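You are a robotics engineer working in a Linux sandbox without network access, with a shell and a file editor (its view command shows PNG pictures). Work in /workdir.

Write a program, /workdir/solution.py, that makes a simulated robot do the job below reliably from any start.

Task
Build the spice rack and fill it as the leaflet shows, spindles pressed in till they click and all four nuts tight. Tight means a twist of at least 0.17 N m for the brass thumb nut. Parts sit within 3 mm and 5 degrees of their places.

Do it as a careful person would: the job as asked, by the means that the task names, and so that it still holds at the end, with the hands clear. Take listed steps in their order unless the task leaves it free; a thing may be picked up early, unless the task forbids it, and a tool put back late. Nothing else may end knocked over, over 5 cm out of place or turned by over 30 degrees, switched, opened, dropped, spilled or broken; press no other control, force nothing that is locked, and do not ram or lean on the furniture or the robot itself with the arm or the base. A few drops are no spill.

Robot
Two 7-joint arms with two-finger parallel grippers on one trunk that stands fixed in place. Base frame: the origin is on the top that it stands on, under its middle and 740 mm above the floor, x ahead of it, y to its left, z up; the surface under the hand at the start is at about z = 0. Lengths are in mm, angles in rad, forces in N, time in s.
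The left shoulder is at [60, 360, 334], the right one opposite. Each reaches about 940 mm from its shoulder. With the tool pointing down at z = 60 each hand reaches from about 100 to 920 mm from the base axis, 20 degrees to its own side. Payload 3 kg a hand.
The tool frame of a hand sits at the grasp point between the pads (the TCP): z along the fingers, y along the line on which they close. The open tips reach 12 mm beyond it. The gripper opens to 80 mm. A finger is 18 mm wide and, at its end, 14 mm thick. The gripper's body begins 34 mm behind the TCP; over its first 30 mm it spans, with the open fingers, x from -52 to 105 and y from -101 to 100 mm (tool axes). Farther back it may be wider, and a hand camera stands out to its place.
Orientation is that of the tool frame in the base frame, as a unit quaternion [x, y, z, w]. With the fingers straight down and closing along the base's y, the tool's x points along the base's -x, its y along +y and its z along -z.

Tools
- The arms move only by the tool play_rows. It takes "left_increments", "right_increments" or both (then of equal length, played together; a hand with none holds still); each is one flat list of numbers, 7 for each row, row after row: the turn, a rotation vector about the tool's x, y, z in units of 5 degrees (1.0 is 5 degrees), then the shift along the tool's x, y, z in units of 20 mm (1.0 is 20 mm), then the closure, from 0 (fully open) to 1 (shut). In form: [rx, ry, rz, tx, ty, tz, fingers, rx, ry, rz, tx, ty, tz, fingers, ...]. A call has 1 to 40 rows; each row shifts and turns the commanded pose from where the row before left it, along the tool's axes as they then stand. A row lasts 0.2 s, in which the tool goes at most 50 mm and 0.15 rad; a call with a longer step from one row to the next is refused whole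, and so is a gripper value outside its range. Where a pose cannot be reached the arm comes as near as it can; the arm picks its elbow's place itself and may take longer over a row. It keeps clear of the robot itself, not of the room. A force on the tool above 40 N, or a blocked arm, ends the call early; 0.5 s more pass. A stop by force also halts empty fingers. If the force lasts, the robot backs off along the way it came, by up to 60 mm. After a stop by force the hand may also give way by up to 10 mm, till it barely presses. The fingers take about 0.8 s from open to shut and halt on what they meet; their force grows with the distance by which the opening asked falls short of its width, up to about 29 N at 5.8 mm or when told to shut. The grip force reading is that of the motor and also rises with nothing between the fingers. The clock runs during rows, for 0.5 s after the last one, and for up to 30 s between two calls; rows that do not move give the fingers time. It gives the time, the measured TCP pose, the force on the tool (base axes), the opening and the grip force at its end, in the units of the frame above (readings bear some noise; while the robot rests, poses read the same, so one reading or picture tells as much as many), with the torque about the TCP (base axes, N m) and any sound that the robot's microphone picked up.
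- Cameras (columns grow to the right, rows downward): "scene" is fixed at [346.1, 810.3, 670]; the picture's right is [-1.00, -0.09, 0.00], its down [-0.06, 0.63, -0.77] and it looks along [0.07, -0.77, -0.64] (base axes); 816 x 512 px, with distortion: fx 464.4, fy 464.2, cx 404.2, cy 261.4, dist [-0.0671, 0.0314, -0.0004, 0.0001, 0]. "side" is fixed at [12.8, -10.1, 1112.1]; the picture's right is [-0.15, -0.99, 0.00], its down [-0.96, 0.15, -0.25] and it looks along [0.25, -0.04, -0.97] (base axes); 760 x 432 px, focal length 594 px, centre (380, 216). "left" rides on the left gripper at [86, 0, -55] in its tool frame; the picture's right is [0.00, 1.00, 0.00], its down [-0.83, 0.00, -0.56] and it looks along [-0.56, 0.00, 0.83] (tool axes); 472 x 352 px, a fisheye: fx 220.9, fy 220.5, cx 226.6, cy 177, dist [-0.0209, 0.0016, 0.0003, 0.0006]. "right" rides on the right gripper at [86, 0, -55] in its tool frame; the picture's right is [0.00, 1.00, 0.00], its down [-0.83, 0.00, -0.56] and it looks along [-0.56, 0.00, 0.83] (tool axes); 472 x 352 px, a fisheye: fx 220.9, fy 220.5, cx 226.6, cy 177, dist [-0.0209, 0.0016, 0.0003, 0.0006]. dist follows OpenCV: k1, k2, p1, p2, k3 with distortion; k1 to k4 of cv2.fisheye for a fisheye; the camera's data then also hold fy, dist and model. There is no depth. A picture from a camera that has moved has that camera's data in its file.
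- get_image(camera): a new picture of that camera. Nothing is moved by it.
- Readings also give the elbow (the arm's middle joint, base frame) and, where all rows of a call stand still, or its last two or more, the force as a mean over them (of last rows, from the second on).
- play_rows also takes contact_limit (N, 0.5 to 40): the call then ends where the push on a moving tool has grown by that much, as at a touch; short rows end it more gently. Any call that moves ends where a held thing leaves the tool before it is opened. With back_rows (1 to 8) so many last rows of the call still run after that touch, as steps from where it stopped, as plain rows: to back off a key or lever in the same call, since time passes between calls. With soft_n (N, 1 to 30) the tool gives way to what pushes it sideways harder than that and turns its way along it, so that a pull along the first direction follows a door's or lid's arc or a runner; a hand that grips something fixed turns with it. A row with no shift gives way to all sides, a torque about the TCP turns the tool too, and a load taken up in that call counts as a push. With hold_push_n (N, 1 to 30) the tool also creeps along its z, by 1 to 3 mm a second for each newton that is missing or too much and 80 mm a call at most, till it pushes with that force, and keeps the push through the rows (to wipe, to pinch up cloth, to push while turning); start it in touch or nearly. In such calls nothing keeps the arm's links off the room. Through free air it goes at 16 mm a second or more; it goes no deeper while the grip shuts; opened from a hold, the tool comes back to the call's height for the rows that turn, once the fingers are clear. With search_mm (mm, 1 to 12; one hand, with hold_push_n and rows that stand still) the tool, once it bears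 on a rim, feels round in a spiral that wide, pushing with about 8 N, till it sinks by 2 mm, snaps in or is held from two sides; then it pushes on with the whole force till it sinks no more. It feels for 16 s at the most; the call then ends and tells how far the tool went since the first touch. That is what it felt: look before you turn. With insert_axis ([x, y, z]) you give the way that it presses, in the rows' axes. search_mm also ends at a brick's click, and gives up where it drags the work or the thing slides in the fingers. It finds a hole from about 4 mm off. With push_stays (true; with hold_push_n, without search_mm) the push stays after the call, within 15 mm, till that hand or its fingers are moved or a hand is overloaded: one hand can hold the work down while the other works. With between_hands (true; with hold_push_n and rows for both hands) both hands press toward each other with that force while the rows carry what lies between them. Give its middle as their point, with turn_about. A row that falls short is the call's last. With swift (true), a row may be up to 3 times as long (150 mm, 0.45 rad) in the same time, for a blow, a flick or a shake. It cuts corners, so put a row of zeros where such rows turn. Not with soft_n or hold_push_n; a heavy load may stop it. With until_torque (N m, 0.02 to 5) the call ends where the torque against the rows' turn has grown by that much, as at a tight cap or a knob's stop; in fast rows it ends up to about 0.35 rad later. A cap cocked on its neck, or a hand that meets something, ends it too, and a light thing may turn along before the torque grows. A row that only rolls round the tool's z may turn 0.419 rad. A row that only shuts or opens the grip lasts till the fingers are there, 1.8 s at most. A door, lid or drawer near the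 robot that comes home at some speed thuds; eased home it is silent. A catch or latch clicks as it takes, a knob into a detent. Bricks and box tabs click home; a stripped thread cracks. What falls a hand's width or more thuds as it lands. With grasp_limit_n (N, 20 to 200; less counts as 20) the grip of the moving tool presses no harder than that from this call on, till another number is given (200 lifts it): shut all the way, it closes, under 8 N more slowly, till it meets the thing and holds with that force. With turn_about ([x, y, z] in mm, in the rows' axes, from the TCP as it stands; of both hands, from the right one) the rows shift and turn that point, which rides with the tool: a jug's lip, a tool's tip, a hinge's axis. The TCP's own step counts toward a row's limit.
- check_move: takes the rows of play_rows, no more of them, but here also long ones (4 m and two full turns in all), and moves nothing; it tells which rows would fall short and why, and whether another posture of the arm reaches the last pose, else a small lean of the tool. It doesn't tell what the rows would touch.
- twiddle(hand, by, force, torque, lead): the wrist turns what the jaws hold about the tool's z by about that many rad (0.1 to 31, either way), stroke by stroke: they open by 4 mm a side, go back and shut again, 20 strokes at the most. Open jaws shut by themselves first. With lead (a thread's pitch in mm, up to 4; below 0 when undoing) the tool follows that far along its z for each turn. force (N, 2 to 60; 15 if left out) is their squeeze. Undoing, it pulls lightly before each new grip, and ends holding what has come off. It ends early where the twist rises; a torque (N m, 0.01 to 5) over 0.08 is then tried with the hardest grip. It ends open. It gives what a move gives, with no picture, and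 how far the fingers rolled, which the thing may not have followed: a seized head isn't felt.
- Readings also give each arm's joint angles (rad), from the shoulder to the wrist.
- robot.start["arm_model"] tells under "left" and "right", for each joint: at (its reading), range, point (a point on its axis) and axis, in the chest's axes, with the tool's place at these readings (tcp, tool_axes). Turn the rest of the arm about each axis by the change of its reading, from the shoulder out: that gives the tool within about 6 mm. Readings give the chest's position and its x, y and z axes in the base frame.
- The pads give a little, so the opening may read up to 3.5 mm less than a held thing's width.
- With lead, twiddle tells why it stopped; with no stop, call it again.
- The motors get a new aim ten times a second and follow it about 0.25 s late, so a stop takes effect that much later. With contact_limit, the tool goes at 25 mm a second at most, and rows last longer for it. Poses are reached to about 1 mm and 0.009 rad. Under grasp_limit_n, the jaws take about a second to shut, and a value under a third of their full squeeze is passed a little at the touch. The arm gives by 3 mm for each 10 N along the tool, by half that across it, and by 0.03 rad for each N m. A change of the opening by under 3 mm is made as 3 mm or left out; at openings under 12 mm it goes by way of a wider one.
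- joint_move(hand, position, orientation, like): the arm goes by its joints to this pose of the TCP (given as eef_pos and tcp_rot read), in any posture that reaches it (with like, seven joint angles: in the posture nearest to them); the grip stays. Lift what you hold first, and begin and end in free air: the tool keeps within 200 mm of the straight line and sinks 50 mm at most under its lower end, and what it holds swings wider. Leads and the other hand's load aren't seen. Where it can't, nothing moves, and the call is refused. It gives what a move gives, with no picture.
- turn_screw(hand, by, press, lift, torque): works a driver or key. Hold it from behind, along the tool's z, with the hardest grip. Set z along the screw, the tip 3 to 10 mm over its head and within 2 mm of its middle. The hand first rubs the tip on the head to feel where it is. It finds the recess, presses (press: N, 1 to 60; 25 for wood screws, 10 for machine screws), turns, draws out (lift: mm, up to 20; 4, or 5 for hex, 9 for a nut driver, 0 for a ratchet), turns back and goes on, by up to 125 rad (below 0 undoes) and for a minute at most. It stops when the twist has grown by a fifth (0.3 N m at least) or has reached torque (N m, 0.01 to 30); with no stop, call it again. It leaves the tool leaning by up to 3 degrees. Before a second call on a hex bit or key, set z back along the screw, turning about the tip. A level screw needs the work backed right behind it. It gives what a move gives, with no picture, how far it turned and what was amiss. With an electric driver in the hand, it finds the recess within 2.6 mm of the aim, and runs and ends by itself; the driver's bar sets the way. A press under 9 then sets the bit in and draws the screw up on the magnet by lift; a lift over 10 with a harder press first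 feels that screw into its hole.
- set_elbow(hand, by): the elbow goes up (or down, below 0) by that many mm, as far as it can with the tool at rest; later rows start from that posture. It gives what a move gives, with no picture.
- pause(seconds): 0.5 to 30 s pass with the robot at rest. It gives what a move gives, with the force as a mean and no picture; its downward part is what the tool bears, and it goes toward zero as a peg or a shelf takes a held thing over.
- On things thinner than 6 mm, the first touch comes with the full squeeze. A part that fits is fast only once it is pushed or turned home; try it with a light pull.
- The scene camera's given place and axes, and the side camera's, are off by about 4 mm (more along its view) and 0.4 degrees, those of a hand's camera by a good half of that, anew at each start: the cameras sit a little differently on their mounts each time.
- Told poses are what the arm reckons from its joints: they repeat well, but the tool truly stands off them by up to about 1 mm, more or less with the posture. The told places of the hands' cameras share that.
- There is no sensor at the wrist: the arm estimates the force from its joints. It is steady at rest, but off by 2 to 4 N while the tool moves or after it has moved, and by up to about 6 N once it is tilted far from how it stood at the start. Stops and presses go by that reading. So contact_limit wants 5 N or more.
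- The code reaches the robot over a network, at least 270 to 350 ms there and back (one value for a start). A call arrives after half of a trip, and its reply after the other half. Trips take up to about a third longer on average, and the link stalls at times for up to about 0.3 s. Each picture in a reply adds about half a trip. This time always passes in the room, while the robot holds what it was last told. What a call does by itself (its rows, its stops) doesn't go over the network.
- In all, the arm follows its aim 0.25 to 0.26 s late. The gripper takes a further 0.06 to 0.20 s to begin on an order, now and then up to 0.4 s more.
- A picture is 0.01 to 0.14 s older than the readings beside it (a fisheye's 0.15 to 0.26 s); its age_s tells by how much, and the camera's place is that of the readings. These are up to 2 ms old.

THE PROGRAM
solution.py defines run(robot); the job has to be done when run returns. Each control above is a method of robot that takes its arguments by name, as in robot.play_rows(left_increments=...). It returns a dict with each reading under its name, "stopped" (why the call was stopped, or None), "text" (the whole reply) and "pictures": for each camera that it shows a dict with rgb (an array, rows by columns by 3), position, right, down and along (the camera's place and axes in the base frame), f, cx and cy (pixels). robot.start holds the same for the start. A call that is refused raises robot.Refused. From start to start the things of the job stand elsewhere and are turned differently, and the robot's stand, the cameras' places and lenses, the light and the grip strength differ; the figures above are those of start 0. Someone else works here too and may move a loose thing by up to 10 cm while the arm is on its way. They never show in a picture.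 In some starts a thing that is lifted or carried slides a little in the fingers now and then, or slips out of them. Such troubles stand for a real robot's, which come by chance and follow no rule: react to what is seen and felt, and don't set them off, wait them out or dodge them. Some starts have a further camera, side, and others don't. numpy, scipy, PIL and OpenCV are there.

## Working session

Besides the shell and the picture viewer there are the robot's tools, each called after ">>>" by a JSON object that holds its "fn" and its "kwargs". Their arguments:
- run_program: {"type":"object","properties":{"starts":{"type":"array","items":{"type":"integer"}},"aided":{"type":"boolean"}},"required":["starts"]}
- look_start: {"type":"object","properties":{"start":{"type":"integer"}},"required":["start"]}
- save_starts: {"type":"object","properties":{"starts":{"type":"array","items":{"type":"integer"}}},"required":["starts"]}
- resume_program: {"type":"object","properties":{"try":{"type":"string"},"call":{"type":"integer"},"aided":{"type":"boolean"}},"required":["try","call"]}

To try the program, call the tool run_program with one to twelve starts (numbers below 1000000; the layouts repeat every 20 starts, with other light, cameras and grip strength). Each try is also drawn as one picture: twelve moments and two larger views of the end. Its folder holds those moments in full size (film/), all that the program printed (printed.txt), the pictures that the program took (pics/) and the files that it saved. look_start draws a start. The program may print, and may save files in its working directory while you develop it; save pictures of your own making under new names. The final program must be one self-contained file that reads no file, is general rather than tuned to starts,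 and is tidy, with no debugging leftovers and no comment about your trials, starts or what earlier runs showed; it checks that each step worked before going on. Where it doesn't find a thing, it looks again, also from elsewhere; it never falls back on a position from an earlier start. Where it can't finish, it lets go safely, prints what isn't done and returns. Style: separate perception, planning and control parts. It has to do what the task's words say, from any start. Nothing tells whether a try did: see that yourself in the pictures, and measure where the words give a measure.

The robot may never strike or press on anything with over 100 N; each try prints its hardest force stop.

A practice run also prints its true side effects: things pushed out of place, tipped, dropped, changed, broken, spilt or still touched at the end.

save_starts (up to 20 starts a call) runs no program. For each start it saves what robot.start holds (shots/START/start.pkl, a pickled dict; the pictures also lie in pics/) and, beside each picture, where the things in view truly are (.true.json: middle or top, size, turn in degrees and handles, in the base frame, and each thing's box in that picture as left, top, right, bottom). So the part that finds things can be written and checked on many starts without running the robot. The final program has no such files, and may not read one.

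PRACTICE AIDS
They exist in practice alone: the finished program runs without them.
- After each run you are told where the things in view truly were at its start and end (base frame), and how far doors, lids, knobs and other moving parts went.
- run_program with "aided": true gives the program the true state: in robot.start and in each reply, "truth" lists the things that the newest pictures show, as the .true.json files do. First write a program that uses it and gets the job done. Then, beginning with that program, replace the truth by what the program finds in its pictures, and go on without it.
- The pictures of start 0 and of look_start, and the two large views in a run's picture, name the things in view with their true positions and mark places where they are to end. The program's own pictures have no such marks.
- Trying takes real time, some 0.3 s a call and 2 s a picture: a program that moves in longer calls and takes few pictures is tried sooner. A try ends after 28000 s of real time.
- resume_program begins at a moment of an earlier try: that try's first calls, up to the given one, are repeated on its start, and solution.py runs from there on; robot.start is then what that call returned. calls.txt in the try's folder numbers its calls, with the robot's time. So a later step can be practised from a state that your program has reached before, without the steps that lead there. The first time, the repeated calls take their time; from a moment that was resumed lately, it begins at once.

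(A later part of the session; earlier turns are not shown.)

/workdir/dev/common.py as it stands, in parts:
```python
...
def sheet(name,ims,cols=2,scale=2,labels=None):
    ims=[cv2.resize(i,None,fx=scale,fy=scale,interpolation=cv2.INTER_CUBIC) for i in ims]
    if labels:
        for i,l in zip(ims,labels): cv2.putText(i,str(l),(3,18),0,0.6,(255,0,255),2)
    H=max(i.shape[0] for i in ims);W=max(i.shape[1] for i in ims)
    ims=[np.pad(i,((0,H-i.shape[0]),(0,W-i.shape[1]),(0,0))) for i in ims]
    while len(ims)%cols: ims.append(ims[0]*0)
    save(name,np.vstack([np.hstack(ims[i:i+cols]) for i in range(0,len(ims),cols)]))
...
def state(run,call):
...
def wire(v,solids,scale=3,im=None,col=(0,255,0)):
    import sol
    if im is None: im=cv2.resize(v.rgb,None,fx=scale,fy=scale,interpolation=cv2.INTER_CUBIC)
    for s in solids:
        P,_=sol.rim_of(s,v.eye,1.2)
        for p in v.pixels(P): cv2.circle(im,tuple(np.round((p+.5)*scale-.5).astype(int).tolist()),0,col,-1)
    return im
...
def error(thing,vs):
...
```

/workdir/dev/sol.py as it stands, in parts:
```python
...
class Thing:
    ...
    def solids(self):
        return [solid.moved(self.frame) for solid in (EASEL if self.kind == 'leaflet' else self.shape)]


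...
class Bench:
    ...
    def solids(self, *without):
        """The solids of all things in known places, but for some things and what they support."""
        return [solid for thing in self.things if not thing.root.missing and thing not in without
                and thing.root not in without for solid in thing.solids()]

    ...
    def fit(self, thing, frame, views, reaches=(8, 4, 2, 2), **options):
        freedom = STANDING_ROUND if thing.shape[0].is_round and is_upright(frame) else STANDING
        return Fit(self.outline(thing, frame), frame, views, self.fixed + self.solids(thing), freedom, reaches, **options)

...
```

```bash
cd /workdir; cat src/g_control.py src/c0_cameras.py; cat dev/common.py dev/nt.sh dev/devlog.py dev/inject.py
```

```text
# ======================================================================================================
# Control
# ======================================================================================================

class Setback(Exception):
    """A step did not work; it may be tried again after a new look. `weight` tells how many attempts that uses up."""
    weight = 1.0


class Refusal(Setback):
    """The robot would not make a move."""


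class Arm:
    """One arm: its readings, its moves and its camera."""

    def __init__(self, robot, name, readings):
        self.robot, self.name, self.readings = robot, name, readings
        model = robot.start['arm_model'][name]
        self.chain = Chain(model, np.array(robot.start['chest position'], float))
        self.lens = Lens(robot.start['pictures'][name], self.tool)
        self.aim = self.tool
        self.closure = 0.0
        self.other, self.sounds = None, []
        self.load, self.hold, self.taken_from = None, None, None

    def reading(self, name):
        return np.array(self.readings[f'{self.name}_{name}'], float)

    @property
    def tool(self):
        return pose(self.reading('eef_pos'), Rotation.from_quat(self.reading('tcp_rot')).as_matrix())

    @property
    def posture(self):
        return self.reading('joint angles')

    @property
    def opening(self):
        return float(self.reading('opening'))

    def hand(self):
        """The hand and what it holds, as spheres in the tool frame."""
        return np.concatenate([hand_spheres(self.opening)] + [solid.spheres() for solid in self.held()])

    def held(self):
        return self.load.solids() if self.load else []

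    def body(self):
        return self.chain.filled(self.posture, self.hand())

    def call(self, control, **arguments):
        try:
            reply = getattr(self.robot, control)(**arguments)
        except self.robot.Refused as refusal:
            raise Refusal(f'{control} was refused: {refusal}')
        self.readings.update(reply)
        self.sounds.append(str(reply.get('heard') or ''))
        return reply

    def heard_click(self):
        return any('snap' in sound or 'click' in sound for sound in self.sounds)

    def play(self, poses, **options):
        """Leads the tool through the poses, one row each; tells whether a touch that the options ask for ended that."""
        for first in range(0, len(poses), 40):
            rows = []
            for goal in poses[first:first + 40]:
                step = inverse(self.aim) @ goal
                rows += [*rotation_vector(step[:3, :3]) / np.radians(5), *step[:3, 3] / 20, self.closure]
                self.aim = goal
            reply = self.call('play_rows', **{f'{self.name}_increments': [float(v) for v in rows]}, **options)
            distance, angle = apart(self.aim, self.tool)
            fell_short = 'out of reach' in reply['text'] and (distance > 2.5 or angle > 0.03)
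            if reply['stopped'] or fell_short:
                self.aim = self.tool
                if options and reply['stopped'] and not any(word in reply['stopped'] for word in ('held thing', 'blocked')):
                    return True
                raise Setback(f'the {self.name} hand did not get there: {reply["stopped"] or "out of reach"}')
        return False

    def line(self, goal, step=30.0, **options):
        """Moves the tool straight to a pose, by at most `step` in each row; tells what `play` tells."""
        start = self.aim
        spin = rotation_vector(start[:3, :3].T @ goal[:3, :3])
        count = int(max(apart(start, goal)[0] / step, np.linalg.norm(spin) / 0.12)) + 1
        shares = np.arange(1, count + 1) / count
        return self.play([pose(start[:3, 3] + s * (goal[:3, 3] - start[:3, 3]), (start @ turn(*s * spin))[:3, :3])
                          for s in shares], **options)

    def follow(self, postures):
        """Goes by the joints through the postures, in legs that keep the tool near their chords.

        A leg that cannot be finished is gone back along, so that the arm is not left in a tight place.
        """
        for goal in postures:
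            start = self.posture
            path = self.chain.forward(np.linspace(start, goal, 9))[:, :3, 3]
            bow = np.linalg.norm(path - np.linspace(path[0], path[-1], 9), axis=1).max()
            legs = np.linspace(start, goal, int(max(np.sqrt(bow / 45), np.abs(goal - start)[:6].max() / 1.6)) + 2)
            for before, posture in zip(legs, legs[1:]):
                try:
                    self._swing(posture)
                except Setback:
                    self.chain.failed.append(self.posture)
                    with suppress(Setback):
                        self._swing(before)
                    raise

    def _swing(self, posture):
        tool = self.chain.forward(posture)[0]
        try:
            reply = self.call('joint_move', hand=self.name, position=tool[:3, 3].tolist(), like=posture.tolist(),
                              orientation=Rotation.from_matrix(tool[:3, :3]).as_quat().tolist())
        except Refusal:
            way = self.chain.forward(np.linspace(self.posture, posture, 60))
            pace = max(apart(*pair)[0] / 25 + apart(*pair)[1] / 0.12 for pair in zip(way, way[1:]))
            self.play(way[::-max(int(1 / max(pace, 0.01)), 1)][::-1])
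            return
        self.aim = tool
        if reply['stopped'] or apart(tool, self.tool)[0] > 8:
            self.aim = self.tool
            raise Setback(f'the {self.name} arm did not get there: {reply["stopped"] or "out of reach"}')

    def open_to(self, width):
        self.closure = float(np.clip(1 - width / 80, 0, 1))
        self.play([self.aim])

    def look(self):
        picture = self.call('get_image', camera=self.name)['pictures'][self.name]
        own = self.body()[:(self.chain.links <= 3).sum()]
        return View(picture, self.lens, self.tool, self.opening, np.concatenate([own, self.other.body()]), self.held())

    def feel_in(self, push, radius):
        """Feels round in a spiral for the hole that the held thing rests beside."""
        self.play([self.aim] * 2, hold_push_n=push, search_mm=radius, insert_axis=(-self.aim[2, :3]).tolist())
        self.aim = self.tool

    def quarter_roll(self):
        """Turns the hand about its own axis, the way that the wrist has more room."""
        way = np.sign(self.chain.low[6] + self.chain.high[6] - 2 * self.posture[6]) * self.chain.roll_sense
        self.line(self.aim @ turn(z=way * np.pi / 2))

    def twiddle(self, by, torque, **options):
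        """Turns what stands between the jaws; tells why that was stopped, if it was, and how far the fingers rolled."""
        reply = self.call('twiddle', hand=self.name, by=by, torque=torque, **options)
        self.aim, self.closure = self.tool, 1 - self.opening / 80
        return reply['stopped'] or '', abs(float(reply.get('fingers rolled') or 0))


# ======================================================================================================
# Perception: cameras
# ======================================================================================================

FAR = 5000.0


def camera_pose(picture):
    axes = np.column_stack([picture['right'], picture['down'], picture['along']])
    return pose(picture['position'], Rotation.from_matrix(axes).as_matrix())


class Lens:
    """A hand camera: its optics, its told seat on the tool, and the error found in that seat."""

    def __init__(self, picture, tool):
        self.focal = np.array([picture['f'], picture.get('fy', picture['f'])], float)
        self.centre = np.array([picture['cx'], picture['cy']], float)
        self.bend = np.array(picture.get('dist', np.zeros(4)), float)[:4]
        self.seats = [inverse(tool) @ camera_pose(picture)]
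        self.error = np.eye(4)
        height, width = picture['rgb'].shape[:2]
        self.size = np.array([width, height])
        grid = np.stack(np.meshgrid(np.arange(0, width, 2), np.arange(0, height, 2)), -1) + 0.5
        self.grid_rays = self.rays(grid)
        self.lit = self.grid_rays[..., 2] > np.cos(1.03)

    @property
    def seat(self):
        mean = np.mean(self.seats, 0)
        return pose(mean[:3, 3], Rotation.from_matrix(mean[:3, :3]).as_matrix())

    def spread(self, angle):
        square = angle * angle
        k = self.bend
        return 1 + square * (k[0] + square * (k[1] + square * (k[2] + square * k[3])))

    def pixels(self, points):
        radius = np.hypot(points[..., 0], points[..., 1]) + 1e-9
        angle = np.minimum(np.arctan2(radius, points[..., 2]), 1.6)
        return self.centre + self.focal * points[..., :2] * (angle * self.spread(angle) / radius)[..., None]

    def rays(self, pixels):
        flat = (pixels - self.centre) / self.focal
        angle = radius = np.linalg.norm(flat, axis=-1, keepdims=True)
        for _ in range(4):
            angle = radius / self.spread(angle)
        return np.concatenate([unit(flat) * np.sin(angle), np.cos(angle)], -1)


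def ramp(values, low, high):
    return np.clip((values - low) / (high - low), 0, 1)


def sample(image, pixels):
    flat = pixels.reshape(-1, pixels.shape[-2], 2).astype(np.float32)
    return cv2.remap(image, flat, None, cv2.INTER_LINEAR).reshape(pixels.shape[:-1])


def nearest_hit(eye, rays, solids):
    """How far each ray goes till it meets one of the solids."""
    depth = np.full(rays.shape[:-1], np.inf)
    for solid in solids:
        towards = solid.frame[:3, 3] - eye
        distance, radius = np.linalg.norm(towards), np.linalg.norm(solid.half)
        near = rays @ towards > (np.sqrt(distance ** 2 - radius ** 2) if distance > radius else -np.inf)
        if near.any():
            depth[near] = np.minimum(depth[near], solid.hit(eye, rays[near]))
    return depth


class View:
    """One picture of a hand camera, with colours taken relative to the table's.

    `limbs` are the spheres (x, y, z, radius) that the arms filled when it was taken, and `load` is the
    shape of what the hand held, in the tool frame.
    """

    def __init__(self, picture, lens, tool, opening, limbs, load=()):
        self.lens, self.opening, self.limbs, self.load = lens, opening, limbs, load
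        self.told = camera_pose(picture)
        lens.seats.append(inverse(tool) @ self.told)
        self.tool = self.told @ inverse(lens.seat)
        self.rgb = picture['rgb']
        self.table_colour = self._table_colour()

    @property
    def frame(self):
        return self.told @ self.lens.error

    @property
    def eye(self):
        return self.frame[:3, 3]

    def hand(self, margin=2.0, loaded=True):
        solids = hand_solids(self.opening) + list(self.load if loaded else ())
        return [solid.grown(margin).moved(self.tool) for solid in solids]

    def pixels(self, points, frame=None):
        frame = self.frame if frame is None else frame
        return self.lens.pixels((points - frame[:3, 3]) @ frame[:3, :3])

    def shows(self, points, border=3):
        pixels = self.pixels(points)
        within = ((pixels > border) & (pixels < self.lens.size - 1 - border)).all(-1)
        return within & (unit(points - self.eye) @ self.frame[:3, 2] > np.cos(1.04 - border / self.lens.focal[0]))

    def sees(self, points, solids):
        """Which points are in the picture with none of the solids, and no part of the hand, before them."""
        ranges = np.linalg.norm(points - self.eye, axis=-1)
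        return self.shows(points) & (nearest_hit(self.eye, unit(points - self.eye), solids + self.hand()) > ranges - 2)

    def depth(self, solids, spheres=()):
        """Distance to the solids and spheres for every second pixel."""
        depth = nearest_hit(self.eye, self.lens.grid_rays @ self.frame[:3, :3].T, solids)
        for sphere in spheres:
            towards = (sphere[:3] - self.eye) @ self.frame[:3, :3]
            edge = np.sqrt(max(towards @ towards - sphere[3] ** 2, 1.0))
            depth[(self.lens.grid_rays @ towards > edge) & (depth > edge)] = edge
        return depth

    def sight(self, solids, spheres=()):
        """How far each pixel sees before it comes near the solids or spheres."""
        depth = np.where(self.lens.lit, np.minimum(self.depth(solids, spheres), FAR), 0).astype(np.float32)
        depth = cv2.erode(depth, np.ones((3, 3), np.uint8), borderValue=0)
        return cv2.resize(depth, tuple(self.lens.size.tolist()), interpolation=cv2.INTER_NEAREST)

    def _table_colour(self):
        rays = self.lens.grid_rays @ self.frame[:3, :3].T
        ground = self.eye + rays * (self.eye[2] / np.maximum(-rays[..., 2:], 0.05))
        colours = cv2.resize(self.rgb, rays.shape[1::-1], interpolation=cv2.INTER_AREA).astype(float) + 1
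        plain = (self.lens.lit & np.isinf(self.depth(self.hand(4.0))) & (colours.min(-1) > 45)
                 & (colours.max(-1) < 1.7 * colours.min(-1)))
        on_top = plain & (ground[..., 0] > -50) & (ground[..., 0] < 650) & (np.abs(ground[..., 1]) < 520)
        chosen = colours[on_top if on_top.sum() > 1500 else plain if plain.any() else self.lens.lit]
        return np.median(chosen / chosen[:, 1:2], 0) * np.percentile(chosen[:, 1], 60)

    def relative(self, blur=0.6):
        return cv2.GaussianBlur((self.rgb / self.table_colour).astype(np.float32), (0, 0), blur) + 0.03

    def contrast(self, colour):
        """A picture that is about 0 on the table and about 1 on things of the colour."""
        red, green, blue = cv2.split(self.relative())
        if colour == 'green':
            return (green - red) / (green + red) / 0.38
        if colour == 'white':
            return (np.minimum(red, blue) - 0.95) / 0.3
        if colour == 'black':
            return (0.95 - np.maximum(red, green)) / 0.62
        return (red - blue) / (0.45 if colour == 'warm' else 0.7)

    def likeness(self, colour):
        """How surely each pixel is of the colour, from 0 to 1; 'warm' is wood, brass, red or yellow."""
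        red, green, blue = cv2.split(self.relative())
        warmth, redness = np.log(red / blue), np.log(red / green)
        dark = ramp(0.56 - np.maximum(red, green) + np.clip(-warmth, 0, 0.2), 0, 0.14)
        if colour == 'table':
            return ramp(0.3 - np.abs(warmth), 0, 0.14) * ramp(0.16 - np.abs(redness), 0, 0.08) * (1 - dark)
        if colour == 'warm':
            return cv2.morphologyEx(ramp(warmth, 0.25, 0.55) * ramp(redness, 0.0, 0.08), cv2.MORPH_CLOSE, np.ones((3, 3)))
        if colour == 'white':
            return ramp(np.minimum(red, blue), 1.05, 1.2)
        if colour == 'red':
            return ramp(redness, 0.35, 0.6) * ramp(redness - 0.65 * warmth, 0, 0.15)
        if colour == 'yellow':
            return ramp(warmth, 0.5, 0.85) * ramp(0.3 * warmth - redness, 0, 0.08) * ramp(redness, -0.1, 0)
        if colour == 'green':
            return ramp(-redness, 0.2, 0.38) * ramp(-warmth, -0.2, 0)
        return dark * ramp(0.15 - warmth, 0, 0.15) * ramp(redness, -0.35, -0.2)
import pickle, json, glob, numpy as np, cv2
< truncated lines 323-357 >
...r2*k3))
            a,b=a*m+2*p1*a*b+p2*(r2+2*a*a), b*m+p1*(r2+2*b*b)+2*p2*a*b
    return np.stack([c['cx']+c['f']*a,c['cy']+c.get('fy',c['f'])*b],-1)
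def plane(c,o,u,v,ur,vr,res):
    U,V=np.meshgrid(np.arange(ur[0],ur[1],res),np.arange(vr[1],vr[0],-res))
    P=np.array(o)+U[...,None]*np.array(u)+V[...,None]*np.array(v)
    q=project(c,P).astype(np.float32)
    return cv2.remap(c['rgb'],q[...,0],q[...,1],cv2.INTER_CUBIC)
def top(c,x,y,yaw,z,ur,vr,res,grid=10):
    a=np.radians(yaw); im=plane(c,[x,y,z],[np.cos(a),np.sin(a),0],[-np.sin(a),np.cos(a),0],ur,vr,res)
    if grid:
      for u in range(int(np.ceil(ur[0]/grid))*grid,ur[1],grid):
        for v in range(int(np.ceil(vr[0]/grid))*grid,vr[1],grid):
            cv2.circle(im,(int(round((u-ur[0])/res)),int(round((vr[1]-v)/res))),2 if u==0 or v==0 else 1,(0,0,255),-1)
    return im
from scipy.optimize import least_squares
def tri(obs):
    r=least_squares(lambda P:np.concatenate([project(c,P)-np.array(u) for c,u in obs]),[300,0,50.])
    return np.round(r.x,1),np.round(np.abs(r.fun).max(),1)
def onz(c,u,z):
    r=least_squares(lambda P:project(c,[P[0],P[1],z])-np.array(u),c['position'][:2]+c['along'][:2]*100); return np.round(r.x,1)
def stream(f):
    out=[]; f=open(f,'rb')
    while True:
        try: out.append(pickle.load(f))
        except Exception: return out
def log(run):
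    if os.path.exists(f'/workdir/runs/{run}/log.stream'): o=stream(f'/workdir/runs/{run}/log.stream'); return o[0],o[1:]
    return pickle.load(open((glob.glob(f'/workdir/runs/{run}/log.pkl') or glob.glob(f'/workdir/runs/{run}*/log.pkl'))[0],'rb'))
def pics(run):
    return [list(r['pictures'].values())[0] for n,k,r in log(run)[1] if n=='get_image']
def views(run):
    import sol
    st,items=log(run); rd=dict(st)
    class R: start=st
    A={h:sol.Arm(R,h,rd) for h in('left','right')}; V=[]; A['left'].other=A['right']; A['right'].other=A['left']
    for i,(n,k,r) in enumerate(items):
        if isinstance(r,str): continue
        rd.update(r)
        if n=='get_image' and k['camera'] in A:
            a=A[k['camera']]; v=sol.View(r['pictures'][a.name],a.lens,a.tool,a.opening,np.concatenate([a.body()[:(a.chain.links<=3).sum()],a.other.body()])); v.name=a.name; v.call=i+1; v.truth=r.get('truth'); V.append(v)
    return V,A,st
def draw(v,solids,others=(),scale=2,reach=3):
    import sol
    im=cv2.resize(v.rgb,None,fx=scale,fy=scale,interpolation=cv2.INTER_CUBIC)
    e=sol.Edges(v,list(solids),list(others)+v.hand(loaded=False),reach,{})
    m=e.misses(np.eye(4),None)
    for p,f,d in zip(v.pixels(e.points),e.found,m):
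        cv2.circle(im,tuple(np.round((p+.5)*scale-.5).astype(int).tolist()),1,(0,255,0) if f and abs(d)<1.2 else (255,0,0) if f else (0,0,255),-1)
    return im
def rect(v,F,ur,vr,res,grid=10):
    "picture on the plane xy of frame F"
    import sol
    U,W=np.meshgrid(np.arange(ur[0],ur[1],res),np.arange(vr[1],vr[0],-res))
    q=v.pixels(sol.carry(F,np.stack([U,W,0*U],-1))).astype(np.float32)
    im=cv2.remap(v.rgb,q[...,0],q[...,1],cv2.INTER_CUBIC)
    for u in range(int(np.ceil(ur[0]/grid))*grid,int(ur[1]),grid):
        for w in range(int(np.ceil(vr[0]/grid))*grid,int(vr[1]),grid):
            cv2.circle(im,(int(round((u-ur[0])/res)),int(round((vr[1]-w)/res))),2 if u==0 or w==0 else 1,(0,0,255),-1)
    return im
def fitdims(make,p0,views,others=(),rounds=4,reach=(6,3,2,2)):
    "make(p)->solids; fits p by edges"
    import sol
    p=np.array(p0,float)
    for r in reach:
        S=make(p); E=[]
        for v in views:
            for i,s in enumerate(S):
                if s.colour is None: continue
                rest=[sol.Solid(x.frame,x.half,x.is_round,None) if j!=i else x for j,x in enumerate(S)]
                e=sol.Edges(v,rest,list(others)+v.hand(),r,{}); E.append((i,e,s.local(e.points)/s.half))
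        def res(q):
            S=make(q)
            return np.concatenate([(e.places-(e.normals*e.view.pixels(sol.carry(S[i].frame,l*S[i].half))).sum(1))[e.found] for i,e,l in E]+[(q-p0)*.02])
        o=least_squares(res,p,loss='cauchy',f_scale=r/4); p=o.x
    return np.round(p,2),round(float(np.median(np.abs(o.fun))),2)
def calibrated(run,S0,last=27):
    import sol
    V,A,st=views(run)
    for h in A:
        vs=[v for v in V if v.name==h and v.call<last and v.eye[2]<300]
        A[h].shelf=sol.Fit(sol.SHAPES['shelf'],S0,vs,[],sol.STANDING,(10,6,3,2,2),calibrate=True).frame
    return {v.call:v for v in V},A
NAMES={'rack shelf board':'shelf','gallery spindle':'spindle','brass thumb nut':'nut','paprika jar':'red jar','turmeric jar':'yellow jar','oregano jar':'green jar','pepper jar':'black jar'}
def true_things(s):
    import sol
    out=[]
    for t in truth(s%20):
        k=NAMES.get(t['name'],t['name'])
        out.append(sol.Thing(k,sol.on_table(*t['centre'][:2],np.radians(t['yaw']+(90 if k=='end board' else 0)),t['foot_top_z'][0])))
        if k=='back board': out.append(sol.Thing('holder',out[-1].frame@sol.shift(z=-16)))
    return out
def state(run,call):
    "bench and views as they were at a follow_up/take_stock after the call"
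    import sol
    V,A,st=views(run); rec=[r for r in stream(f'/workdir/runs/{run}/states.stream') if r[0]==call and r[1]!='load'][-1]
    B=sol.Bench(sol.POLE+A['left'].chain.stand+A['right'].chain.stand); B.things=[]
    for k,p,s,m,f,*fl in rec[4]:
        t={'leaflet':B.leaflet,'shelf':B.shelf,'holder':B.holder}.get(k) or sol.Thing(k); t.place,t.missing,t.fitted=p,m,f; t.fallen=bool(fl and fl[0])
        t.support={'shelf':B.shelf,'holder':B.holder}.get(s); B.things.append(t)
    vs=[v for v in V if v.call<=call][-rec[2]:]
    for v,(e,l) in zip(vs,rec[5]): v.lens.error=e; v.load=[sol.Solid(*x) for x in l]
    return B,vs,(B.things[rec[3]] if rec[3] is not None else None),A
def crop(v,p,size,im=None,scale=1):
    u=(v.pixels(np.array(p,float))+.5)*scale-.5; return cv2.getRectSubPix(v.rgb if im is None else im,(size*scale,size*scale),tuple(map(float,u)))
def wire(v,solids,scale=3,im=None,col=(0,255,0)):
    import sol
    if im is None: im=cv2.resize(v.rgb,None,fx=scale,fy=scale,interpolation=cv2.INTER_CUBIC)
    for s in solids:
        P,_=sol.rim_of(s,v.eye,1.2)
        for p in v.pixels(P): cv2.circle(im,tuple(np.round((p+.5)*scale-.5).astype(int).tolist()),0,col,-1)
    return im
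def states(run,tag='follow'):
    "yields (call, bench, views, target, arms) for each recorded state"
    import sol
    V,A,st=views(run)
    for rec in stream(f'/workdir/runs/{run}/states.stream'):
        if rec[1]!=tag: continue
        B=sol.Bench(sol.POLE+A['left'].chain.stand+A['right'].chain.stand); B.things=[]
        for row in rec[4]:
            k,p,s,m,f=row[:5]
            t={'leaflet':B.leaflet,'shelf':B.shelf,'holder':B.holder}.get(k) or sol.Thing(k); t.place,t.missing,t.fitted=p,m,f
            t.fallen=len(row)>5 and row[5]
            t.support={'shelf':B.shelf,'holder':B.holder}.get(s); B.things.append(t)
        vs=[v for v in V if v.call<=rec[0]][-rec[2]:]
        for v,(e,l) in zip(vs,rec[5]): v.lens.error=e; v.load=[sol.Solid(*x) for x in l]
        yield rec[0],B,vs,(B.things[rec[3]] if rec[3] is not None else None),A
def error(thing,vs):
    "true minus believed, in the thing's axes; yaw; true tilt"
    import sol
    kind,frame=thing.kind,thing.frame
    if kind=='holder': kind,frame='back board',frame@sol.shift(z=16)
    T=[t for v in vs[::-1] for t in v.truth or [] if NAMES.get(t['name'],t['name'])==kind]
    if not T: return None
    t=min(T,key=lambda t:np.linalg.norm(frame[:2,3]-t['centre'][:2]))
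    d=(t['yaw']+90*(kind=='end board')-np.degrees(sol.yaw_of(frame))+90)%180-90
    e=(np.array(t['centre'])-frame[:3,3])@frame[:3,:3]
    return np.array([e[0],e[1],0 if sol.SHAPES[kind][0].is_round else d]) if np.hypot(*e[:2])<110 else None
#!/bin/bash
# nt.sh RUN FROM TO [WIDTH] [keep spots]
grep -v "${5:-spot }" /workdir/runs/$1/notes.txt | awk -F'[][ ]' -v a=$2 -v b=$3 '$2>=a && $2<=b' | sed 's/the commanded pose is now the measured one//; s/(the readings are from after the stop)//; s/approached as far as the arm can//; s/(1 is at the shoulder)//; s/  */ /g; s/doubt \[[^]]*\]//; s/fingers rolled/rolled/' | cut -c1-${4:-170} | uniq


class _Log:
    def __init__(s, robot):
        import time, pickle, glob
        s._r = robot; s.start = robot.start; s.Refused = robot.Refused; s.items = []; s.t0 = time.time(); s.n = 0; s.old = []; s.lines = []
        replay = globals().get('REPLAY')
        if replay:
            s.start, items = pickle.load(open(glob.glob(f'/workdir/runs/{replay[0]}/log.pkl')[0], 'rb')); s.old = items[:replay[1]]
        s.quiet = bool(s.old); s.out = open('notes.txt', 'w'); s.keep = open('log.stream', 'wb'); pickle.dump(s.start, s.keep)
    def __getattr__(s, name):
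        import pickle
        def f(**k):
            s.n += 1
            try: r = getattr(s._r, name)(**k)
            except s._r.Refused as e:
                pickle.dump((name, k, str(e)), s.keep); note(f'REFUSED {name} {str(e)[:150]}', 3); raise
            pickle.dump((name, k, r if name == 'get_image' else {a: b for a, b in r.items() if a != 'pictures'}), s.keep); s.keep.flush()
            s.time = r.get('time') or s.time
            if name == 'get_image': s.truth = r.get('truth') or []
            extra = [l for l in r['text'].split('\n') if l and not l.startswith(('time', 'left_', 'right_', 'chest', 'left joints', 'right joints', 'taken', 'truth', 'stops so far'))]
            if r.get('stopped') and r['stopped'] not in ' '.join(extra): extra.append('stopped: ' + r['stopped'])
            extra = [e for e in extra if 'by as much as was asked' not in e]
            if extra: note(f'    {name}: ' + ' | '.join(extra).replace('the twist at the wrist rose to the torque asked for','torque').replace('the commanded pose now lies on the row\'s line, as far along as the tool got','')[:400], 3)
            return r
        return f


_run = run
def run(robot):
    import time, pickle
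    global note
    log = _Log(robot); log.time = 0
    def note(text, level=1):
        log.out.write(f'[{log.n} {log.time or 0:.0f}s] {text}\n'); log.out.flush()
        if level <= LEVEL: print(f'[{log.n}] {text}'[:110])
    states = open('states.stream', 'wb'); follow = Bench.follow_up; stock = Bench.take_stock
    def keep(self, tag, views, target=None):
        pickle.dump((log.n, tag, len(views), self.things.index(target) if target else None, [(t.kind, t.place, t.support and t.support.kind, t.missing, t.fitted, t.fallen) for t in self.things],
                     [(v.lens.error, [(s.frame, s.half, s.is_round, s.colour) for s in v.load]) for v in views]), states); states.flush()
    def follow_up(self, views, target, point=None): keep(self, 'follow', views, target); r = follow(self, views, target, point); target and check(target, target.frame, np.eye(4)); return r
    def take_stock(self, views, w): stock(self, views, w); keep(self, 'stock', views)
    Bench.follow_up, Bench.take_stock = follow_up, take_stock
    NAMES = {'rack shelf board': 'shelf', 'gallery spindle': 'spindle', 'brass thumb nut': 'nut', 'paprika jar': 'red jar', 'turmeric jar': 'yellow jar', 'oregano jar': 'green jar', 'pepper jar': 'black jar'}
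    def check(*a):
        try: check1(*a)
        except Exception as e: note(f'check failed {e!r}', 3)
    def check1(thing, frame, axes):
        kind = thing.kind
        if kind == 'holder': kind, frame = 'back board', frame @ shift(z=16)
        T = [t for t in log.truth if NAMES.get(t['name'], t['name']) == kind]
        if T:
            mid = (frame @ shift(z=T[0]['size'][2] / 2))[:3, 3]; t = min(T, key=lambda t: np.linalg.norm(mid - t['centre']))
            d = (t['yaw'] + 90 * (kind == 'end board') - np.degrees(yaw_of(frame)) + 90) % 180 - 90
            if np.linalg.norm(mid - t['centre']) < 60: note(f'  TRUE {"held " if axes[2, 2] < 0.9 else ""}{kind} {np.round((t["centre"] - mid) @ axes[:3, :3], 1)} tilt {t["tilt"]}' + ('' if SHAPES[kind][0].is_round else f' yaw {d:.1f}'), 3)
    measure = Job.measure_load
    def measure_load(self, arm, views):
        check(arm.load, arm.tool @ arm.load.place, on_table(0, 0, np.arctan2(-arm.tool[0, 1], arm.tool[1, 1])) @ DOWN)
        pickle.dump((log.n, 'load', len(views), arm.load.kind, arm.load.place), states)
        return measure(self, arm, views)
    Job.measure_load = measure_load
    try: _run(log)
    except Exception:
        import traceback; print(traceback.format_exc()[-700:]); note(traceback.format_exc(), 3)
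    print('calls %d sim %.0f real %.0f cpu %.0f' % (log.n, log.time or 0, time.time() - log.t0, time.process_time()))


_take = Job.take; _rng = None; _count = {}
ATTEMPTS = 5
CHANCE = {'back board': .4, 'spindle': .6, 'end board': .3, 'nut': .5, **{j: .6 for j in JARS}}
def take(self, transfer):
    global _rng
    _rng = _rng or np.random.default_rng(int(self.arms[0].lens.focal[0] * 1000))
    thing, arm = transfer.thing, transfer.arm
    first = thing.stance == UPRIGHT and not getattr(thing, 'tested', False) and transfer.seat is not None
    _take(self, transfer)
    if first:
        thing.tested = True
    if not first or _rng.uniform() > CHANCE.get(thing.kind, 0): return
    spots = self.planner.free_spots(thing, UPRIGHT, 14)
    for i in _rng.permutation(len(spots)):
        stop = self.planner.stops(arm, thing, arm.hold, spots[i], inverse(thing.place)[None], arm.hold.loose)[0]
        if stop.cost < 2: break
    else: return
    self.make_way(arm, stop.postures); self.go(arm, stop.postures[0])
    with suppress(Setback):
        tilt = turn(x=0.42) if thing.kind in BOARDS else turn(y=_rng.uniform(.5, .9)) if thing.kind != 'nut' else turn(y=_rng.uniform(.6, 1.1))
        arm.line(raised(arm.aim, _rng.uniform(-50, 10) if thing.kind != 'nut' else _rng.uniform(-50, 30)) @ tilt)
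    note(f'INJECT {thing.kind} at {np.round(arm.tool[:3, 3])}', 2)
    arm.open_to(80); arm.play([arm.aim] * 3); arm.open_to(0)
    self.check_grip(arm)
Job.take = take
_persist = Job.persist
def work(self):
    self.persist(self.get_bearings)
    site = self.planner.better_site(self.seats)
    with suppress(Setback):
        if site is not None: self.persist(lambda: self.move_shelf(site))
        self.persist(self.free_parts)
    broken = False
    for i, seat in enumerate(self.seats):
        if broken and 'rail' in seat.kind: continue
        self.get_clear()
        try: self.persist(lambda: self.fill(seat))
        except Setback as e:
            note(f'GAVE UP {seat.kind}: {e}', 1)
            for arm in self.arms:
                self.get_clear()
                if arm.load: arm.open_to(70); arm.load = None
            for t in self.bench.missing(): self.bench.things.remove(t)
            for t in self.bench.loose():
                if t.stance != UPRIGHT: t.fitted = True
            if 3 < i < 8: broken = True; Job.run_down = Job.tighten = lambda *a: None
        self.misfits = 0
        for arm in self.arms: arm.chain.failed.clear()
Job.work = work
```

```bash
cd /workdir; dev/nt.sh 027_start49 0 140 170 xxx | head -70; sed -n 1,36p dev/common.py | cut -c1-170
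```

```text
[26 41s] leaflet 0.80 ('red', 'yellow', 'green', 'black')
[26 41s] spot red jar 0 0.95 0.92 [ 121. -680.]
[26 41s] spot yellow jar 0 0.96 0.77 [217. -16.]
[26 41s] spot green jar 0 0.92 0.86 [ 89. -507.]
[26 41s] spot black jar 0 0.92 0.45 [ 287. -428.]
[26 41s] spot shelf 0 0.83 0.72 [ 276. -219.]
[26 41s] spot shelf 0 0.68 0.59 [ 275. -212.]
[35 62s] spot shelf 0 0.83 0.57 [ 278. -213.]
[35 62s] spot shelf 0 0.70 0.57 [ 279. -214.]
[35 62s] spot shelf 0 0.68 0.57 [ 278. -213.]
[35 62s] spot shelf 0 0.78 0.57 [ 278. -213.]
[35 62s] TRUE shelf [ 0.5 -3.7 0.5] tilt 0 yaw -0.3
[35 62s] calibrated [ 1. 0.9 2.5 -0.3 -0.4 0.2 0.1] 0.96
[47 86s] spot shelf 0 0.84 0.23 [ 279. -217.]
[47 86s] TRUE shelf [-1. -0.8 0.5] tilt 0 yaw -0.2
[47 86s] SETBACK the shelf is not where it was
[75 132s] spot shelf 0 0.84 0.70 [ 279. -217.]
[75 132s] spot shelf 0 0.82 0.70 [ 279. -217.]
[84 151s] spot shelf 0 0.88 0.96 [ 280. -216.]
[84 151s] spot shelf 0 0.83 0.96 [ 280. -216.]
[84 151s] TRUE shelf [-1. -0.8 0.5] tilt 0 yaw -0.3
[84 151s] calibrated [ 0.4 -0.1 0.1 0. -0.2 0.2 0. ] 0.96
[97 177s] spot shelf 0 0.84 0.23 [ 278. -217.]
[97 177s] TRUE shelf [-1.1 -0.5 0.5] tilt 0 yaw -0.1
[97 177s] SETBACK the shelf is not where it was
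[124 220s] spot shelf 0 0.84 0.70 [ 280. -218.]
[124 220s] spot shelf 0 0.82 0.71 [ 280. -218.]
[133 240s] spot shelf 0 0.88 0.96 [ 280. -216.]
[133 240s] spot shelf 0 0.84 0.96 [ 280. -216.]
[133 240s] TRUE shelf [-1.1 -0.5 0.5] tilt 0 yaw -0.1
[133 240s] calibrated [ 0.7 -0.1 0.3 0. -0.4 0.3 -0. ] 0.96
import pickle, json, glob, numpy as np, cv2
from PIL import Image
def load(s): return pickle.load(open(f'/workdir/shots/{s}/start.pkl','rb'))
def truth(s):
    T={}
    for f in glob.glob(f'/workdir/shots/{s}/pics/*.true.json'):
        for t in json.load(open(f))['things']:
            T[(t['name'],tuple(t['centre']))]=t
    return sorted(T.values(),key=lambda t:t['name'])
def save(name,img,scale=1):
    if scale!=1: img=cv2.resize(img,None,fx=scale,fy=scale,interpolation=cv2.INTER_CUBIC)
    Image.fromarray(np.ascontiguousarray(img).astype(np.uint8)).save('/workdir/dev/'+name)
import os
def pic(run,n):
    f=sorted(glob.glob(f'/workdir/runs/{run}*/pics/{n:03d}_*.png'))[0] if isinstance(n,int) else glob.glob(f'/workdir/runs/{run}*/pics/{n}.png')[0]
    d=json.load(open(f[:-4]+'.json')); d={k:(np.array(v) if isinstance(v,list) else v) for k,v in d.items()}
    d['rgb']=np.array(Image.open(f).convert('RGB')); return d
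def sheet(name,ims,cols=2,scale=2,labels=None):
    ims=[cv2.resize(i,None,fx=scale,fy=scale,interpolation=cv2.INTER_CUBIC) for i in ims]
    if labels:
        for i,l in zip(ims,labels): cv2.putText(i,str(l),(3,18),0,0.6,(255,0,255),2)
    H=max(i.shape[0] for i in ims);W=max(i.shape[1] for i in ims)
    ims=[np.pad(i,((0,H-i.shape[0]),(0,W-i.shape[1]),(0,0))) for i in ims]
    while len(ims)%cols: ims.append(ims[0]*0)
    save(name,np.vstack([np.hstack(ims[i:i+cols]) for i in range(0,len(ims),cols)]))
def project(c,P):
    P=np.asarray(P,float)-c['position']
    x,y,z=P@c['right'],P@c['down'],P@c['along']
    if c.get('model')=='fisheye':
        r=np.hypot(x,y)+1e-12; th=np.arctan2(r,z); k=c['dist']; t2=th*th
        s=th*(1+t2*(k[0]+t2*(k[1]+t2*(k[2]+t2*k[3]))))/r
        a,b=x*s,y*s
    else:
        a,b=x/z,y/z
        if 'dist' in c:
            k1,k2,p1,p2,k3=c['dist']; r2=a*a+b*b; m=1+r2*(k1+r2*(k2+r2*k3))
```

```bash
cd /workdir/dev; cat > t49.py <<'E'
from common import *
import sol
sol.LEVEL=3
B,vs,t,A=state('027_start49',47)
print([(v.name,v.call) for v in vs], np.round(vs[0].lens.error[:3,3],1))
ims=[wire(v,B.shelf.solids(),1) for v in vs]
f=B.fit(B.shelf,B.shelf.frame,vs,(10,6,3,2,2),calibrate=True); print(f.share,np.round(f.values,1))
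sheet('o.png',ims,2,1)
E
python3 t49.py
```

```text
[('left', 41), ('left', 43), ('left', 45), ('left', 47)] [0. 0. 0.]
0.914780292942743 [-0.3 -0.8  0.   0.   0.  -0.1  4.   2.6 -1.6 -0.5  0.1 -0.1 -0.2]
```

View /workdir/dev/o.png

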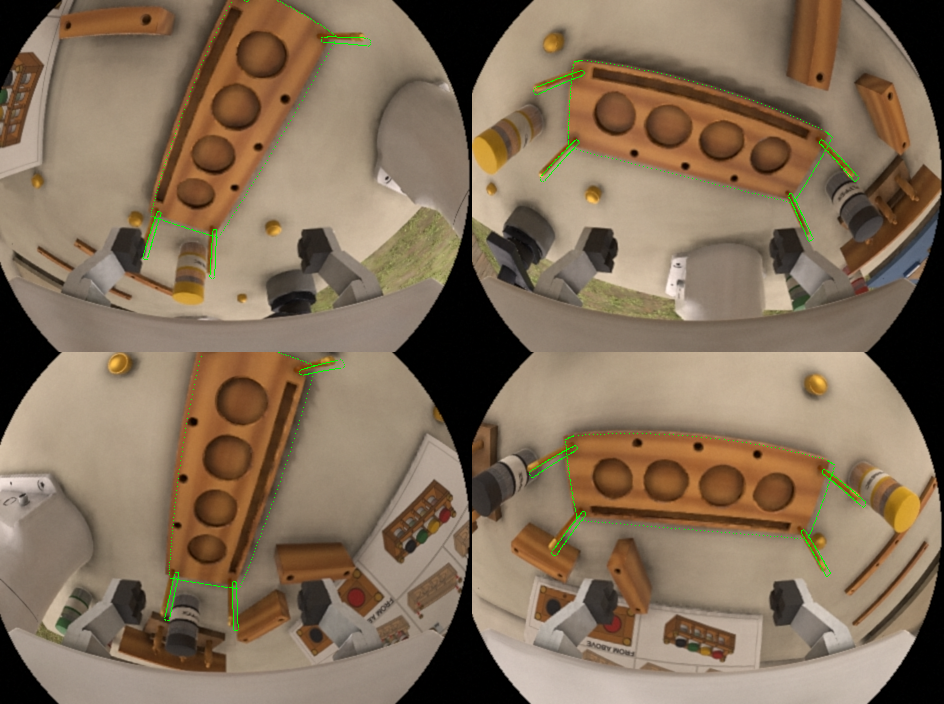

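```bash
cd /workdir/runs; for r in 022* 025* 027*; do echo -n "$r: "; grep -h calibrated $r/notes.txt | head -2 | sed 's/.*calibrated//; s/  */ /g' | tr '\n' ' '; echo; done
```

```text
022_start20:  right [ 0.6 -0.7 0.5 -0.7 0.3 0.2 -0.3] 0.99  left [ 0.3 0.6 -3.4 -0.5 0.2 0.1 -0.3] 1.00 
022_start21:  right [ 0.7 1.1 5.5 -0.8 -0.1 -0.4 0.1] 0.86  left [ 1.1 2.3 -0.4 -0.1 0.2 0.1 0.1] 0.82 
022_start22:  right [-1.8 -0.7 -6.5 -0.1 0.4 0.3 -0.3] 0.92  left [ 1.4 1.9 -1.2 0.2 0.1 -0.1 -0.1] 0.94 
022_start23:  right [ 2.1 -2.2 -2.4 -0.4 0.2 0.1 -0.3] 0.97  left [-0.7 -2.9 2.5 -0.5 -0. 0. -0.2] 0.97 
022_start24:  right [-1.2 1.1 -0.6 -0.2 0.4 0.3 -0.5] 1.00  left [-0.6 -0.5 4.9 -0.6 0. 0.1 -0.4] 0.99 
022_start26:  right [ 1. -1.1 2.7 -0.4 -0.1 -0.1 -0.5] 1.00  left [-0.4 -0. 0.4 -0.3 0. 0. -0.4] 0.99 
022_start27:  right [ 1.5 -0.9 -0.8 -1. 0.2 0.1 -0.2] 0.93  left [-0.9 0.1 -2.8 -0.2 -0. 0. -0.2] 0.93 
022_start28:  right [-2.4 0.8 0.5 -0.4 -0.4 0. -0.2] 0.92  left [ 1.8 0.3 -2.2 0. -0.1 -0.2 -0.3] 0.94 
022_start29:  right [ 0.4 2.5 4.1 -0.3 -0.4 0.2 0.1] 0.96  left [ 3.6 1.6 -1.9 -0.3 0.5 0.2 -0.2] 0.91 
022_start30:  right [-1.7 -0.2 0.8 -0.3 -0.1 -0.3 -0. ] 0.98  left [ 3.6 1.1 -6.9 -0.3 0. -0.1 -0.2] 0.98 
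022_start31:  right [-0.6 -0.2 -1.7 -0.4 0. 0. -0.3] 0.93  left [ 3.2 3.8 -1.2 0.1 -0.2 0.2 -0.1] 0.96 
022_start32:  right [-0.6 -1.1 3.3 0. 0.3 0.2 -0.2] 0.94  left [ 2.1 -0.6 -2.6 -0.3 -0. -0.1 -0.5] 0.99 
025_start13:  [-0.1 0.3 -1.6 -0.1 0.4 0.3 -0.1] 0.98  [-0.2 -0.6 4.2 -0.4 -0. 0. -0.2] 1.00 
025_start14:  [-0.3 -1.5 2.4 -0.4 0.3 0.2 -0.2] 0.92  [ 0.9 -1.7 4.1 -0.5 -0.3 0. -0. ] 0.87 
025_start15:  [ 1.8 -1.4 -1.2 -0.5 0.2 0. -0.6] 1.00  [ 2.7 -1.6 1.5 -0.2 0.1 -0.1 -0.4] 0.97 
025_start16:  [ 0.7 -0.8 -6.7 -0.3 -0.1 0.4 -0.2] 0.97  [ 0. -2.3 -5. -0.6 -0. 0. -0.3] 0.94 
025_start17:  [-1.2 0.1 2.2 -0.5 -0.1 0. -0.3] 0.98  [-2.2 -0.5 -4.8 -0.9 -0. 0.1 -0.3] 0.97 
025_start18:  [ 1.8 -0.8 2. -0.2 0.1 -0. -0.2] 0.93  [-0.9 1.4 1.8 -0.5 0.3 -0.5 0.1] 0.88 
025_start19:  [ 1. -1.3 -4.2 -0.4 0.1 0. -0.5] 0.99  [ 1.1 -0.3 0.6 -0.4 -0. -0.1 -0.2] 0.94 
025_start40:  [ 0.4 -0.3 -1.8 -0.8 0.3 0.2 -0.3] 0.97  [-0. -0.4 2. -0.2 -0. -0. -0.2] 0.96 
025_start41:  [-2.6 2.7 0.5 -0.4 0.5 0.2 0.1] 0.86  [ 0.6 -1.6 -3.6 -0.2 0.1 0. -0.1] 0.91 
025_start42:  [-2. -0.5 5.6 -0.5 -0. 0.1 -0.3] 0.93  [ 0. 0.7 0.3 -0.1 0. 0.1 -0.1] 0.94 
025_start43:  [ 1.6 -1.9 1.3 -0.5 0.2 0.1 -0.3] 0.96  [ 0.4 1. 2.5 -0.5 -0.3 -0.2 -0.3] 0.99 
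025_start45:  [-1.1 -1. 0.8 -0. 0.2 0.3 -0.1] 0.92  [ 0.6 -1.1 1.4 -0.5 -0.1 -0.1 -0.1] 0.95 
027_start46:  [ 0.9 -2. -1.3 -0.3 0.5 0.3 -0.5] 1.00  [-2.7 1.6 -0.4 -0.6 -0. 0.1 -0.3] 1.00 
027_start47:  [ 0.9 1. 3.9 -0.5 0.1 0. -0.1] 0.92  [ 1.3 1.6 2.3 -0.1 -0.5 -0.1 -0. ] 0.93 
027_start48:  [ 0. 0.3 0.4 0. 0.4 0.3 -0.3] 0.91  [ 1.5 -0.8 -0.9 -0.1 -0.1 -0.1 -0.4] 0.94 
027_start49:  [ 1. 0.9 2.5 -0.3 -0.4 0.2 0.1] 0.96  [ 0.4 -0.1 0.1 0. -0.2 0.2 0. ] 0.96 
027_start50:  [ 0.8 -1.3 -3.7 -0. 0.3 -0.3 -0.1] 1.00  [ 1.6 -3.3 2.2 -0.5 0.1 0. -0.3] 0.97 
027_start51:  [-0.8 -0.6 -0.8 -0.9 0.1 0.1 -0.2] 0.95  [ 0.6 1.2 0.3 -0.1 0.2 -0.3 -0.1] 0.99 
027_start52:  [ 0.7 0.9 3.5 -0.7 0.3 0.2 -0.2] 0.96  [ 1.9 -0.9 -4.7 -0.5 -0.2 -0.2 -0.4] 0.99 
027_start53:  [-0.3 0. -3.4 -0.4 0.2 0.1 -0.1] 0.98  [-1.7 -1.5 -3.5 -0.7 -0.1 -0. -0.4] 1.00 
```

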